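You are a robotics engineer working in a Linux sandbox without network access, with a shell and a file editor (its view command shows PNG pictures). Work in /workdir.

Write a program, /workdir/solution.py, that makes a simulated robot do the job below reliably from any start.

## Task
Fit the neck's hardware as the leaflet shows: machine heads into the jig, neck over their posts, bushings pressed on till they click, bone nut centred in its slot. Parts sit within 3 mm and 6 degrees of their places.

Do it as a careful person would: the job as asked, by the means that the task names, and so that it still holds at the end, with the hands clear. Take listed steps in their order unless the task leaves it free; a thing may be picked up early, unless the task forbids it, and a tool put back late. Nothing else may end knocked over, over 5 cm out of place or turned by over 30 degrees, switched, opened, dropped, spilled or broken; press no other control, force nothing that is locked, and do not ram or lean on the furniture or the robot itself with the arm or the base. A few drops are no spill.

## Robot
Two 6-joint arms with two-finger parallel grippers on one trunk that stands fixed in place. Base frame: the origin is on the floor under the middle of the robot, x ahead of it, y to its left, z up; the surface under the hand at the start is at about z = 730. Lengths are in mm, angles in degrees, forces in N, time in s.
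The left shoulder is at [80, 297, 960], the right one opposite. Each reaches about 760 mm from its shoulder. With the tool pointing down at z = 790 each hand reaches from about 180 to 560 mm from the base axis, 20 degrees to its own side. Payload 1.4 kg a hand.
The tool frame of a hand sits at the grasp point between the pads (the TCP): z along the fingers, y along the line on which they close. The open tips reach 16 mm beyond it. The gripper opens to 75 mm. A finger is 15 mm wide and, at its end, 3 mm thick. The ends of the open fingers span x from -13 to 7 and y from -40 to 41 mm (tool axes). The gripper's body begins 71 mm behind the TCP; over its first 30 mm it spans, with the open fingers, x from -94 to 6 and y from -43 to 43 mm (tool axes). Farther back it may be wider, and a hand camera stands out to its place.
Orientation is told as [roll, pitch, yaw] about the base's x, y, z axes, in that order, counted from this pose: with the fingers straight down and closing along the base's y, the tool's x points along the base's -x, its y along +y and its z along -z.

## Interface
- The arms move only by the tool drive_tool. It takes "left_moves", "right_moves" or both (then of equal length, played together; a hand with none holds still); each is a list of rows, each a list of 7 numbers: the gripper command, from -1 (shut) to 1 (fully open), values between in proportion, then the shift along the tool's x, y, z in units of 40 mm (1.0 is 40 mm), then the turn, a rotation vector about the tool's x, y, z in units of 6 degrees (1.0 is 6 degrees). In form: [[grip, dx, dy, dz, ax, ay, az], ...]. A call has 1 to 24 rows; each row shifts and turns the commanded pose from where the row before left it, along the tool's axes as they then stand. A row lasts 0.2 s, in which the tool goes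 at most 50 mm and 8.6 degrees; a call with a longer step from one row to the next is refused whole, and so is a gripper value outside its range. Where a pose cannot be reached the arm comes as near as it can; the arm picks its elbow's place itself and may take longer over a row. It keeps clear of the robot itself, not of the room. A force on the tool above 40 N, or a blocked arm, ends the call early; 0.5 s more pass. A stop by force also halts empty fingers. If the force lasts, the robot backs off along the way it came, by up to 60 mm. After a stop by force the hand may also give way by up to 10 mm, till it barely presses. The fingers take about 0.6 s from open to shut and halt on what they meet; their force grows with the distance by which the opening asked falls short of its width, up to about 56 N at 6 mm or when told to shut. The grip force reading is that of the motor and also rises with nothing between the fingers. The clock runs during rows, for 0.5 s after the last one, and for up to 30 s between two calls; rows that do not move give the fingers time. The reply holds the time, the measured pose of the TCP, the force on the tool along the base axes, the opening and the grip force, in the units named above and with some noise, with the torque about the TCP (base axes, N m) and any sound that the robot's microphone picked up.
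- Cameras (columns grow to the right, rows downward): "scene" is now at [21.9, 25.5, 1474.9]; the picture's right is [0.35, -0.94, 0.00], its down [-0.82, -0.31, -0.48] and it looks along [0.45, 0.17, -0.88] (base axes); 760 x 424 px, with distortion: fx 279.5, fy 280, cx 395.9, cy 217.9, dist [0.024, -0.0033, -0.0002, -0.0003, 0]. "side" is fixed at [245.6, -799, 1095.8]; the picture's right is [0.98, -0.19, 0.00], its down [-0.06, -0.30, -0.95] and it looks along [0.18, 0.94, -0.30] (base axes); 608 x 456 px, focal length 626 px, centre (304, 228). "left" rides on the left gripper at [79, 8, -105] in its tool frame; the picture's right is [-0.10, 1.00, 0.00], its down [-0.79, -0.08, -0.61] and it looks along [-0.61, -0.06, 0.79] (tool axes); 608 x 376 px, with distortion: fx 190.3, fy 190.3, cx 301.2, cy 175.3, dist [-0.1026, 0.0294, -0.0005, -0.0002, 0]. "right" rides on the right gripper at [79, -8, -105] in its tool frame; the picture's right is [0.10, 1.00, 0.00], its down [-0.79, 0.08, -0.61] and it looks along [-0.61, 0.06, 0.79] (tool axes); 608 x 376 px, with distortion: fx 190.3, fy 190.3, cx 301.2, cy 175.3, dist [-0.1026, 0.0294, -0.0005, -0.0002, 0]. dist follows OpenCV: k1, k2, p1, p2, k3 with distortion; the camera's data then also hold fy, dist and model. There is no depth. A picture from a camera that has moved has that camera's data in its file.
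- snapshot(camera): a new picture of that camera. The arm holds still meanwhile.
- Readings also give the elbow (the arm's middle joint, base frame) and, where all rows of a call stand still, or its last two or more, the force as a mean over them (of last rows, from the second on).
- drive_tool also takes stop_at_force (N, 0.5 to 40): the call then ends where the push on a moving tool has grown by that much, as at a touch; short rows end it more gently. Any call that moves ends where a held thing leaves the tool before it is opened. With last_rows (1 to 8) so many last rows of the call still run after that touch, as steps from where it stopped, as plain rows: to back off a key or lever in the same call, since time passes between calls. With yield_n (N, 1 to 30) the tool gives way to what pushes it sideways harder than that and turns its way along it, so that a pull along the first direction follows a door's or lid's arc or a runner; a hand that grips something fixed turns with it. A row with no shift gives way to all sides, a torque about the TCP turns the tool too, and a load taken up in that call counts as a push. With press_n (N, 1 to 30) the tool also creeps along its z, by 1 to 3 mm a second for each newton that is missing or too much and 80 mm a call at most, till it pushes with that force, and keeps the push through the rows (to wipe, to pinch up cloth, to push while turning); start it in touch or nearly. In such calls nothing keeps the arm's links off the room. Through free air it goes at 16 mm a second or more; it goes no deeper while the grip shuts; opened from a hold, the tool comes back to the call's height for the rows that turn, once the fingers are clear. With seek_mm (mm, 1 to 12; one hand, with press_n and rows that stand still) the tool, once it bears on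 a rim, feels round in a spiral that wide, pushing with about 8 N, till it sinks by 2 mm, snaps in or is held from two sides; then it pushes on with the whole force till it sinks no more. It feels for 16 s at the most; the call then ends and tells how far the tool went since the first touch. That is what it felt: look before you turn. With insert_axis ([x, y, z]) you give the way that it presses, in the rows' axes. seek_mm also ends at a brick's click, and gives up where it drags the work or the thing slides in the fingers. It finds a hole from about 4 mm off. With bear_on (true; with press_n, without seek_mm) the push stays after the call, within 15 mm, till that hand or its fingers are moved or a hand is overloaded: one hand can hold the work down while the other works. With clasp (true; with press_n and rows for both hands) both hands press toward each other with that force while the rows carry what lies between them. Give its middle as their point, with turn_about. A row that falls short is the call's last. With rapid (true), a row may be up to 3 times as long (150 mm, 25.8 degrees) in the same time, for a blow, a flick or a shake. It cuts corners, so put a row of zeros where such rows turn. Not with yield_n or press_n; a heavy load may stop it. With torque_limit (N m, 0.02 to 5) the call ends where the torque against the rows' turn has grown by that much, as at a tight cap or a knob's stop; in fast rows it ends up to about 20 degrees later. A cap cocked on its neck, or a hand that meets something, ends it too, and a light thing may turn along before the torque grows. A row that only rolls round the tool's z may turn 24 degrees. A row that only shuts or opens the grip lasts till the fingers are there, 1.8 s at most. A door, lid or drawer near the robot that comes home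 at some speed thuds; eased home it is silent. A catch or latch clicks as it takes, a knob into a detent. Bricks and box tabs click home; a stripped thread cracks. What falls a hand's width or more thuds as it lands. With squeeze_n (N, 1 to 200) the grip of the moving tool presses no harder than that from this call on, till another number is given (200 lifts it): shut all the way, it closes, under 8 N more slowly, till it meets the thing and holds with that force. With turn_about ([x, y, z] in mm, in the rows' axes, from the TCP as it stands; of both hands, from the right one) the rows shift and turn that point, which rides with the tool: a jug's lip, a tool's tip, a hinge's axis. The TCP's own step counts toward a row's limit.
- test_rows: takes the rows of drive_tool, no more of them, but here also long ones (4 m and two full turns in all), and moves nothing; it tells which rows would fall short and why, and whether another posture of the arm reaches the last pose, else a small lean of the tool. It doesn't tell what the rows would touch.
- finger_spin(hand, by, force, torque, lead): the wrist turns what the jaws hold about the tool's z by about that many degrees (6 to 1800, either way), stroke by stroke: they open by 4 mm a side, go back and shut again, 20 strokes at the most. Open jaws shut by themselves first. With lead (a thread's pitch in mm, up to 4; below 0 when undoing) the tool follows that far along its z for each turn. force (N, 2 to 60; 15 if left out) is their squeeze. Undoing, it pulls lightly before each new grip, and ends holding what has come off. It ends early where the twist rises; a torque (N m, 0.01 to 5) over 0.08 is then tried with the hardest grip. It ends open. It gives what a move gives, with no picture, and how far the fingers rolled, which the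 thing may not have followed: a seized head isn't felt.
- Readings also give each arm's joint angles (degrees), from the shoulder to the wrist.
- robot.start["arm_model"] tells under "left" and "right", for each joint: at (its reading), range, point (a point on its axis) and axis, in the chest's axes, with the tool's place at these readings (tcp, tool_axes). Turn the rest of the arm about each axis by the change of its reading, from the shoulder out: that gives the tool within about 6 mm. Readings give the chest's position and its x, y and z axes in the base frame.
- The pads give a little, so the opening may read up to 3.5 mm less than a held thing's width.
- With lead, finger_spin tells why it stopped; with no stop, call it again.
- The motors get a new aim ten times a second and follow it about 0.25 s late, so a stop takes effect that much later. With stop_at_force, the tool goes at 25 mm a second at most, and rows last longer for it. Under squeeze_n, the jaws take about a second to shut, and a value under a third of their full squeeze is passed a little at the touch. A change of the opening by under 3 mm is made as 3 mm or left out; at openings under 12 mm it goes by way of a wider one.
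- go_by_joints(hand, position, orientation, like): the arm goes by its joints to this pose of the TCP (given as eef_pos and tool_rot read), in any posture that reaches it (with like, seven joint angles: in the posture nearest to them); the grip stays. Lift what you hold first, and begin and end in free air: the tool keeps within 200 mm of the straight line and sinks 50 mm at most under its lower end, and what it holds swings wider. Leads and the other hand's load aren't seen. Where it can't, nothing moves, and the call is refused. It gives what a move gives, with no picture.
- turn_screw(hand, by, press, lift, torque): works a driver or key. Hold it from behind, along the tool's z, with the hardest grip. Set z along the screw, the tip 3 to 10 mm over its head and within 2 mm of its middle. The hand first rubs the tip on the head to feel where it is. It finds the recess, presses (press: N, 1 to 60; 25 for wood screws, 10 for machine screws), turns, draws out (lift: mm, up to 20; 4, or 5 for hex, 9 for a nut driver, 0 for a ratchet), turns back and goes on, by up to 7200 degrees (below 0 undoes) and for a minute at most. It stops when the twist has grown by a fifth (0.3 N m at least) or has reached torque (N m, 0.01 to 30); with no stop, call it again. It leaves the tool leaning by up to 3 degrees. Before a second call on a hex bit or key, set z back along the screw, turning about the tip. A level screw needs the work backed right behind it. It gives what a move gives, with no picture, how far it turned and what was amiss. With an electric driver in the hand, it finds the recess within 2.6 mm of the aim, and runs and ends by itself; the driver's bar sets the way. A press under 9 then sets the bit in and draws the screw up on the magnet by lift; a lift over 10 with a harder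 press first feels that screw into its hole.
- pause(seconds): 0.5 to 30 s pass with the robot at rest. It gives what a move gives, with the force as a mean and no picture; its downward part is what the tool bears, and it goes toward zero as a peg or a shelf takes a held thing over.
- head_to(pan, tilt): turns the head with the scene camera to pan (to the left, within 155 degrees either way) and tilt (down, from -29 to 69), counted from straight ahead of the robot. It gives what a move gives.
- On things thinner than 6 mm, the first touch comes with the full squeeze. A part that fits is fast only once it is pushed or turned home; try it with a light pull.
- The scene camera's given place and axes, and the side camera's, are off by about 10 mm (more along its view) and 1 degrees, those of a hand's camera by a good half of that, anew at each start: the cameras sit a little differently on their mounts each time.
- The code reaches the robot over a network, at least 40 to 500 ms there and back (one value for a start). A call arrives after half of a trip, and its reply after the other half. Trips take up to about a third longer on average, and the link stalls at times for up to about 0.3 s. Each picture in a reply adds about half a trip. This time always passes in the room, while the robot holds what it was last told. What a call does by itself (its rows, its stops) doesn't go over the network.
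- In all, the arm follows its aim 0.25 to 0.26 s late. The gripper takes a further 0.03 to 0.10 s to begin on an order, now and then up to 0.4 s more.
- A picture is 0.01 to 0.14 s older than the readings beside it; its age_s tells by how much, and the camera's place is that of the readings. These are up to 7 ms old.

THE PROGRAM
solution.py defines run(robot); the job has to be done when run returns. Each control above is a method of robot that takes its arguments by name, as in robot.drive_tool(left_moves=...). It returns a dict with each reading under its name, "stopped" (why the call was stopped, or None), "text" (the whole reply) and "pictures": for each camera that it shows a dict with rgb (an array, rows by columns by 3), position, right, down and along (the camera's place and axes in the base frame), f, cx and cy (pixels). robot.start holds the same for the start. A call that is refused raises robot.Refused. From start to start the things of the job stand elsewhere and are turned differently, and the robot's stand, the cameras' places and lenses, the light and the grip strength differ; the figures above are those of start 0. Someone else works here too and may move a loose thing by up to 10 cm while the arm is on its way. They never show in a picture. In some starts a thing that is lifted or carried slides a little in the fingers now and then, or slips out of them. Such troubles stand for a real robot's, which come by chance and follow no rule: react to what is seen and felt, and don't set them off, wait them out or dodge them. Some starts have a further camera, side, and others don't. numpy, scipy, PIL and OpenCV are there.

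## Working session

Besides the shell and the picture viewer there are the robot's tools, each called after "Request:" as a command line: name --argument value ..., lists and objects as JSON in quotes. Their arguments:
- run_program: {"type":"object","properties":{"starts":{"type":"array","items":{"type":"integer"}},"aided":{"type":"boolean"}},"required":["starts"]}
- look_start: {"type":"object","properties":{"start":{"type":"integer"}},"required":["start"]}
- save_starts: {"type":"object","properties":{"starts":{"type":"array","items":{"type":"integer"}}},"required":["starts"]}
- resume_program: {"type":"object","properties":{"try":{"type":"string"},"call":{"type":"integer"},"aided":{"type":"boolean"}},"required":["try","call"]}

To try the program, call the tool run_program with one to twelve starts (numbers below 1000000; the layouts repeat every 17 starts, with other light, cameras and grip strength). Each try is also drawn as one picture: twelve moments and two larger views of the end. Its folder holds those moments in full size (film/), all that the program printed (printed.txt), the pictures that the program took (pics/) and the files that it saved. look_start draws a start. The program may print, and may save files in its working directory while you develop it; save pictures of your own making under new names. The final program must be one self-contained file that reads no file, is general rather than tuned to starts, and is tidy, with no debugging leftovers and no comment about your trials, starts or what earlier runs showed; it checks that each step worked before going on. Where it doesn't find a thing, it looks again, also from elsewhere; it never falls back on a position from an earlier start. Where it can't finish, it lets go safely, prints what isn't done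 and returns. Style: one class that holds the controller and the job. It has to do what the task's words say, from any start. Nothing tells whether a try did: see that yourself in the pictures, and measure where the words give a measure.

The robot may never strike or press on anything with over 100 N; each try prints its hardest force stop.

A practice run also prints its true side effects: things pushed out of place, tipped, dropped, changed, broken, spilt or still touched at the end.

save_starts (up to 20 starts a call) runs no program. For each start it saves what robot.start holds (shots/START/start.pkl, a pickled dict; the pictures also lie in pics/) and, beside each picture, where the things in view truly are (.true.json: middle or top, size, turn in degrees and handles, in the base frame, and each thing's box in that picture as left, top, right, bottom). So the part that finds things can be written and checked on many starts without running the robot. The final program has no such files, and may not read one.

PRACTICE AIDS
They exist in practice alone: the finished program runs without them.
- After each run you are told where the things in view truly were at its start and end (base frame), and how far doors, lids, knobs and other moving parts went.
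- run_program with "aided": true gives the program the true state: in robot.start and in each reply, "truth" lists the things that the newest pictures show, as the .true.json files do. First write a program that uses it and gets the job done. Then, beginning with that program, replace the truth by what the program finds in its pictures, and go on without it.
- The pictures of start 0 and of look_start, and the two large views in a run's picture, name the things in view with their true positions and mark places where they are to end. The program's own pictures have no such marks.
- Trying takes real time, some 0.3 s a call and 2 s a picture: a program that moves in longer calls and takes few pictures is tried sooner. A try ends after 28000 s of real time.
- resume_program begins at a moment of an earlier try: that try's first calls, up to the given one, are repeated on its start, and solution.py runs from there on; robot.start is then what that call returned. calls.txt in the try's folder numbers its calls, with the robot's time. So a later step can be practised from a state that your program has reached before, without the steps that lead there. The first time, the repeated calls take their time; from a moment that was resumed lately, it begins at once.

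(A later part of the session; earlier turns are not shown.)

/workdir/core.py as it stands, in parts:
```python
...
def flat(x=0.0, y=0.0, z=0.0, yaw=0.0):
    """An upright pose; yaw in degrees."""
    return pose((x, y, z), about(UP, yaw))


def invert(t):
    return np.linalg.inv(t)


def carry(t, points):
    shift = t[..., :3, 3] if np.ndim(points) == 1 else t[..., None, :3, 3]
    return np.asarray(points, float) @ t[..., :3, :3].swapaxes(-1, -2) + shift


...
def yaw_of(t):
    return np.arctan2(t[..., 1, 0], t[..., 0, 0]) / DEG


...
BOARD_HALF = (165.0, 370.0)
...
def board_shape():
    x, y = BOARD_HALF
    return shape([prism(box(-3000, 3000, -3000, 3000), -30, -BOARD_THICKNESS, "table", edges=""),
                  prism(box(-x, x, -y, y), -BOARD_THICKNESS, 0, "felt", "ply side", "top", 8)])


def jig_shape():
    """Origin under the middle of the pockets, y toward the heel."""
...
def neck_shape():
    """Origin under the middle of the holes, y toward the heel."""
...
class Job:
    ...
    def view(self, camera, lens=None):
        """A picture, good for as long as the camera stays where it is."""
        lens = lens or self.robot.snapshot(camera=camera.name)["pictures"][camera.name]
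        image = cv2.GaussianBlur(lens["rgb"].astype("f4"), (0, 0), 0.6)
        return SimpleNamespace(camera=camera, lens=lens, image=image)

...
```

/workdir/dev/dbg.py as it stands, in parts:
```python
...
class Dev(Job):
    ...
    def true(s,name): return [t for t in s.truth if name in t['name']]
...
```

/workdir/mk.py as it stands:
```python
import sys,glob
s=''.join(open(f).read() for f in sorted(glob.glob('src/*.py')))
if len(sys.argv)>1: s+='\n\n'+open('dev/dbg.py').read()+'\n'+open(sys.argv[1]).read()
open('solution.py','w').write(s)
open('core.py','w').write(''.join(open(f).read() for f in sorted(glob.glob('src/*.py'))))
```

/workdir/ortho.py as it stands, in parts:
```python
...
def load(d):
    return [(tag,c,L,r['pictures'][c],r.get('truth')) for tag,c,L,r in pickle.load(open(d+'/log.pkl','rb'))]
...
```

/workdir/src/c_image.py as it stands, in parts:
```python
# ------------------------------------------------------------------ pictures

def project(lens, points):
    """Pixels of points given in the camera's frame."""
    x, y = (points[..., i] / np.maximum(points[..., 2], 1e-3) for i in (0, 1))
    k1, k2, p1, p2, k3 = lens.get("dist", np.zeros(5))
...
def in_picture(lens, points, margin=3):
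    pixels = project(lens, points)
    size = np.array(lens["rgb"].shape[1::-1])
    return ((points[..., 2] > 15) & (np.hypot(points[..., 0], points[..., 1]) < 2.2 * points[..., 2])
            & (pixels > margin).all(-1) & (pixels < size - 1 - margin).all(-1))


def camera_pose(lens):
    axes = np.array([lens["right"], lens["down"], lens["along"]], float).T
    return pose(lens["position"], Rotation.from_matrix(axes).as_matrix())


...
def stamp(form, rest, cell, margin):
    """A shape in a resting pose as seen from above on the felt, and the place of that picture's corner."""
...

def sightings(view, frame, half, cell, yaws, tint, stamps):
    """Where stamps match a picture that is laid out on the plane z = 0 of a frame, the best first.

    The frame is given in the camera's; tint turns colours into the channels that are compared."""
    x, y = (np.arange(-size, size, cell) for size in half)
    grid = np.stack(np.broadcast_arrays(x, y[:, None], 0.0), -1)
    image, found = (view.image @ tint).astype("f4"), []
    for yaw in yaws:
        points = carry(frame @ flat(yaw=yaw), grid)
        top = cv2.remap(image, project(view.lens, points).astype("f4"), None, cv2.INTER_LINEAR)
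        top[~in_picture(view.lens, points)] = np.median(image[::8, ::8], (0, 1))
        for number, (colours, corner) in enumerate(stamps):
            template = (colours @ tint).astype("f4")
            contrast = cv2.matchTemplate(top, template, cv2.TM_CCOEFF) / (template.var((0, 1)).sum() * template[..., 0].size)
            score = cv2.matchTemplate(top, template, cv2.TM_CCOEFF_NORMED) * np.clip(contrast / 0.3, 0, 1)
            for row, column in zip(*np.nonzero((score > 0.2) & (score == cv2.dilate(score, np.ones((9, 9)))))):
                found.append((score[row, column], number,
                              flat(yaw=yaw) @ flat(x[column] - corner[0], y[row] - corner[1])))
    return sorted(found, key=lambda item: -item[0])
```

```bash
cd /workdir && python - <<'E'
s=open('/workdir/src/c_image.py').read()
a=s.index('def sightings(')
s=s[:a]+'''def top_view(lens, image, frame, half, cell):
    """A picture laid out on the plane z = 0 of a frame that is given in the camera's frame."""
    x, y = (np.arange(-size, size, cell) for size in half)
    points = carry(frame, np.stack(np.broadcast_arrays(x, y[:, None], 0.0), -1))
    top = cv2.remap(image.astype("f4"), project(lens, points).astype("f4"), None, cv2.INTER_LINEAR)
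    top[~in_picture(lens, points)] = np.median(image[::8, ::8])
    return top


def felt_in(view, frame):
    """The pose of the board's green top in the plane z = 0 of a frame, or None."""
    cell, half = 5.0, np.array([700, 900])
    green = top_view(view.lens, view.image @ GREEN, frame, half, cell)
    mask = cv2.medianBlur((green > max(12, 0.5 * np.percentile(green, 99))).astype("u1"), 3)
    mask = cv2.morphologyEx(mask, cv2.MORPH_CLOSE, np.ones((23, 23)))
    for outline in cv2.findContours(mask, cv2.RETR_EXTERNAL, cv2.CHAIN_APPROX_SIMPLE)[0]:
        middle, size, angle = cv2.minAreaRect(outline)
        if np.abs(np.sort(size) * cell / 2 - BOARD_HALF).max() < 25:
            angle += 90 * (size[0] > size[1])
            return flat(*(np.array(middle) * cell - half), yaw=(angle + 90) % 180 - 90)
    return None


def sightings(view, frame, half, cell, yaws, tint, stamps):
    """Where stamps match the top view of a picture, compared in one tint: (score, stamp, pose), best first."""
    image, found = view.image @ tint, []
    for yaw in yaws:
        top = top_view(view.lens, image, frame @ flat(yaw=yaw), half, cell)
        for number, (colours, corner) in enumerate(stamps):
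            template = (colours @ tint).astype("f4")
            contrast = cv2.matchTemplate(top, template, cv2.TM_CCOEFF) / template.var() / template.size
            score = cv2.matchTemplate(top, template, cv2.TM_CCOEFF_NORMED) * np.clip(contrast / 0.4, 0, 1)
            for peak in np.argwhere((score > 0.35) & (score == cv2.dilate(score, np.ones((9, 9))))):
                place = flat(yaw=yaw) @ flat(*(peak[::-1] * cell - half - corner))
                found.append((score[tuple(peak)], number, place))
    return sorted(found, key=lambda item: -item[0])


'''
s=s.replace('''# ------------------------------------------------------------------ pictures
''','''# ------------------------------------------------------------------ pictures

GREEN, RED, PALE, YELLOW = np.array([(-1, 1.5, -0.5), (1, -0.3, 0), (0, 0, 1), (1, 0, -1)], "f4")

''')
open('/workdir/src/c_image.py','w').write(s)
E
python mk.py; cat > t.py <<'E'
from core import *
import pickle,time,json,glob,sys
np.set_printoptions(suppress=True,linewidth=200,precision=1)
B=board_shape();J=jig_shape();N=neck_shape()
t=time.time();sj=stamp(J,flat(),4,12);sn=stamp(N,flat(),4,12);print(time.time()-t)
for s in range(17):
    st=pickle.load(open(f'shots/{s}/start.pkl','rb'))
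    T={t['name']:t for t in json.load(open(f'shots/{s}/pics/000_scene.true.json'))['things']}
    lens=st['pictures']['scene'];v=SimpleNamespace(lens=lens,image=cv2.GaussianBlur(lens['rgb'].astype('f4'),(0,0),.6))
    back=invert(camera_pose(lens));t=time.time()
    F=flat(450,0,739)
    f=felt_in(v,back@F)
    if f is None: print(s,'no board');continue
    b=F@f;out=f'{s} board {b[:2,3]-T["green job board"]["centre"][:2]} {yaw_of(b):.1f}'
    for nm,sx,z,tr in (('jig',sj,12,(96,-243)),('neck',sn,33,(-118,-243))):
        f=sightings(v,back@b@flat(z=z),(260,460),4,np.r_[-21:22:1.5,159:202:1.5],RED,[sx])
        out+=f' | {nm} '+(f'{f[0][0]:.2f} {f[0][2][:2,3]-tr} {yaw_of(f[0][2]):.1f}' if f else 'none')
    print(out,round(time.time()-t,1))
E
python t.py
```

```text
0.6708097457885742
0 board [11.5 17.3] 0.8 | jig 0.74 [  4. -10.] 0.0 | neck 0.92 [-5.8 -9.8] 0.0 0.9
1 no board
2 no board
3 board [  2.2 -22. ] 0.4 | jig 0.50 [-193.4  494.6] 178.5 | neck 0.90 [-1.8  2.2] 0.0 1.0
4 board [32.9 -3.5] -1.1 | jig 0.48 [-197.5  490.7] 178.5 | neck 0.90 [-8.2  1.4] -1.5 1.1
5 board [-9.  12.5] 0.0 | jig 0.57 [0. 2.] 0.0 | neck 0.92 [ 2.2 -1.8] 0.0 0.9
6 board [8.5 7.5] 0.0 | jig 0.47 [0. 2.] 0.0 | neck 0.91 [-4.3 -2.7] -1.5 0.9
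7 no board
8 no board
9 board [-18.4  18.5] 0.8 | jig 0.76 [ 0. -2.] 0.0 | neck 0.94 [-4.2  1.3] -1.5 0.9
10 board [ -4. -15.] 0.0 | jig 0.49 [-4. -2.] 0.0 | neck 0.91 [-1.8  2.2] 0.0 0.9
11 board [ 1.  22.5] 0.0 | jig 0.56 [ 0. 14.] 0.0 | neck 0.88 [-1.8 -5.8] 0.0 0.9
12 board [ -1.5 -12.5] 0.0 | jig 0.57 [ -4. -26.] 0.0 | neck 0.85 [-4.1  5.3] -1.5 0.9
13 board [-4.   7.5] 0.0 | jig 0.81 [0. 2.] 0.0 | neck 0.92 [-4.2  1.3] -1.5 0.9
14 board [-2.7  7.1] -0.4 | jig 0.52 [-4. -2.] 0.0 | neck 0.92 [-4.2  1.3] -1.5 0.9
15 no board
16 board [22.8 -8.9] 1.8 | jig 0.78 [0. 2.] 0.0 | neck 0.93 [-4.1  5.3] -1.5 0.9
```

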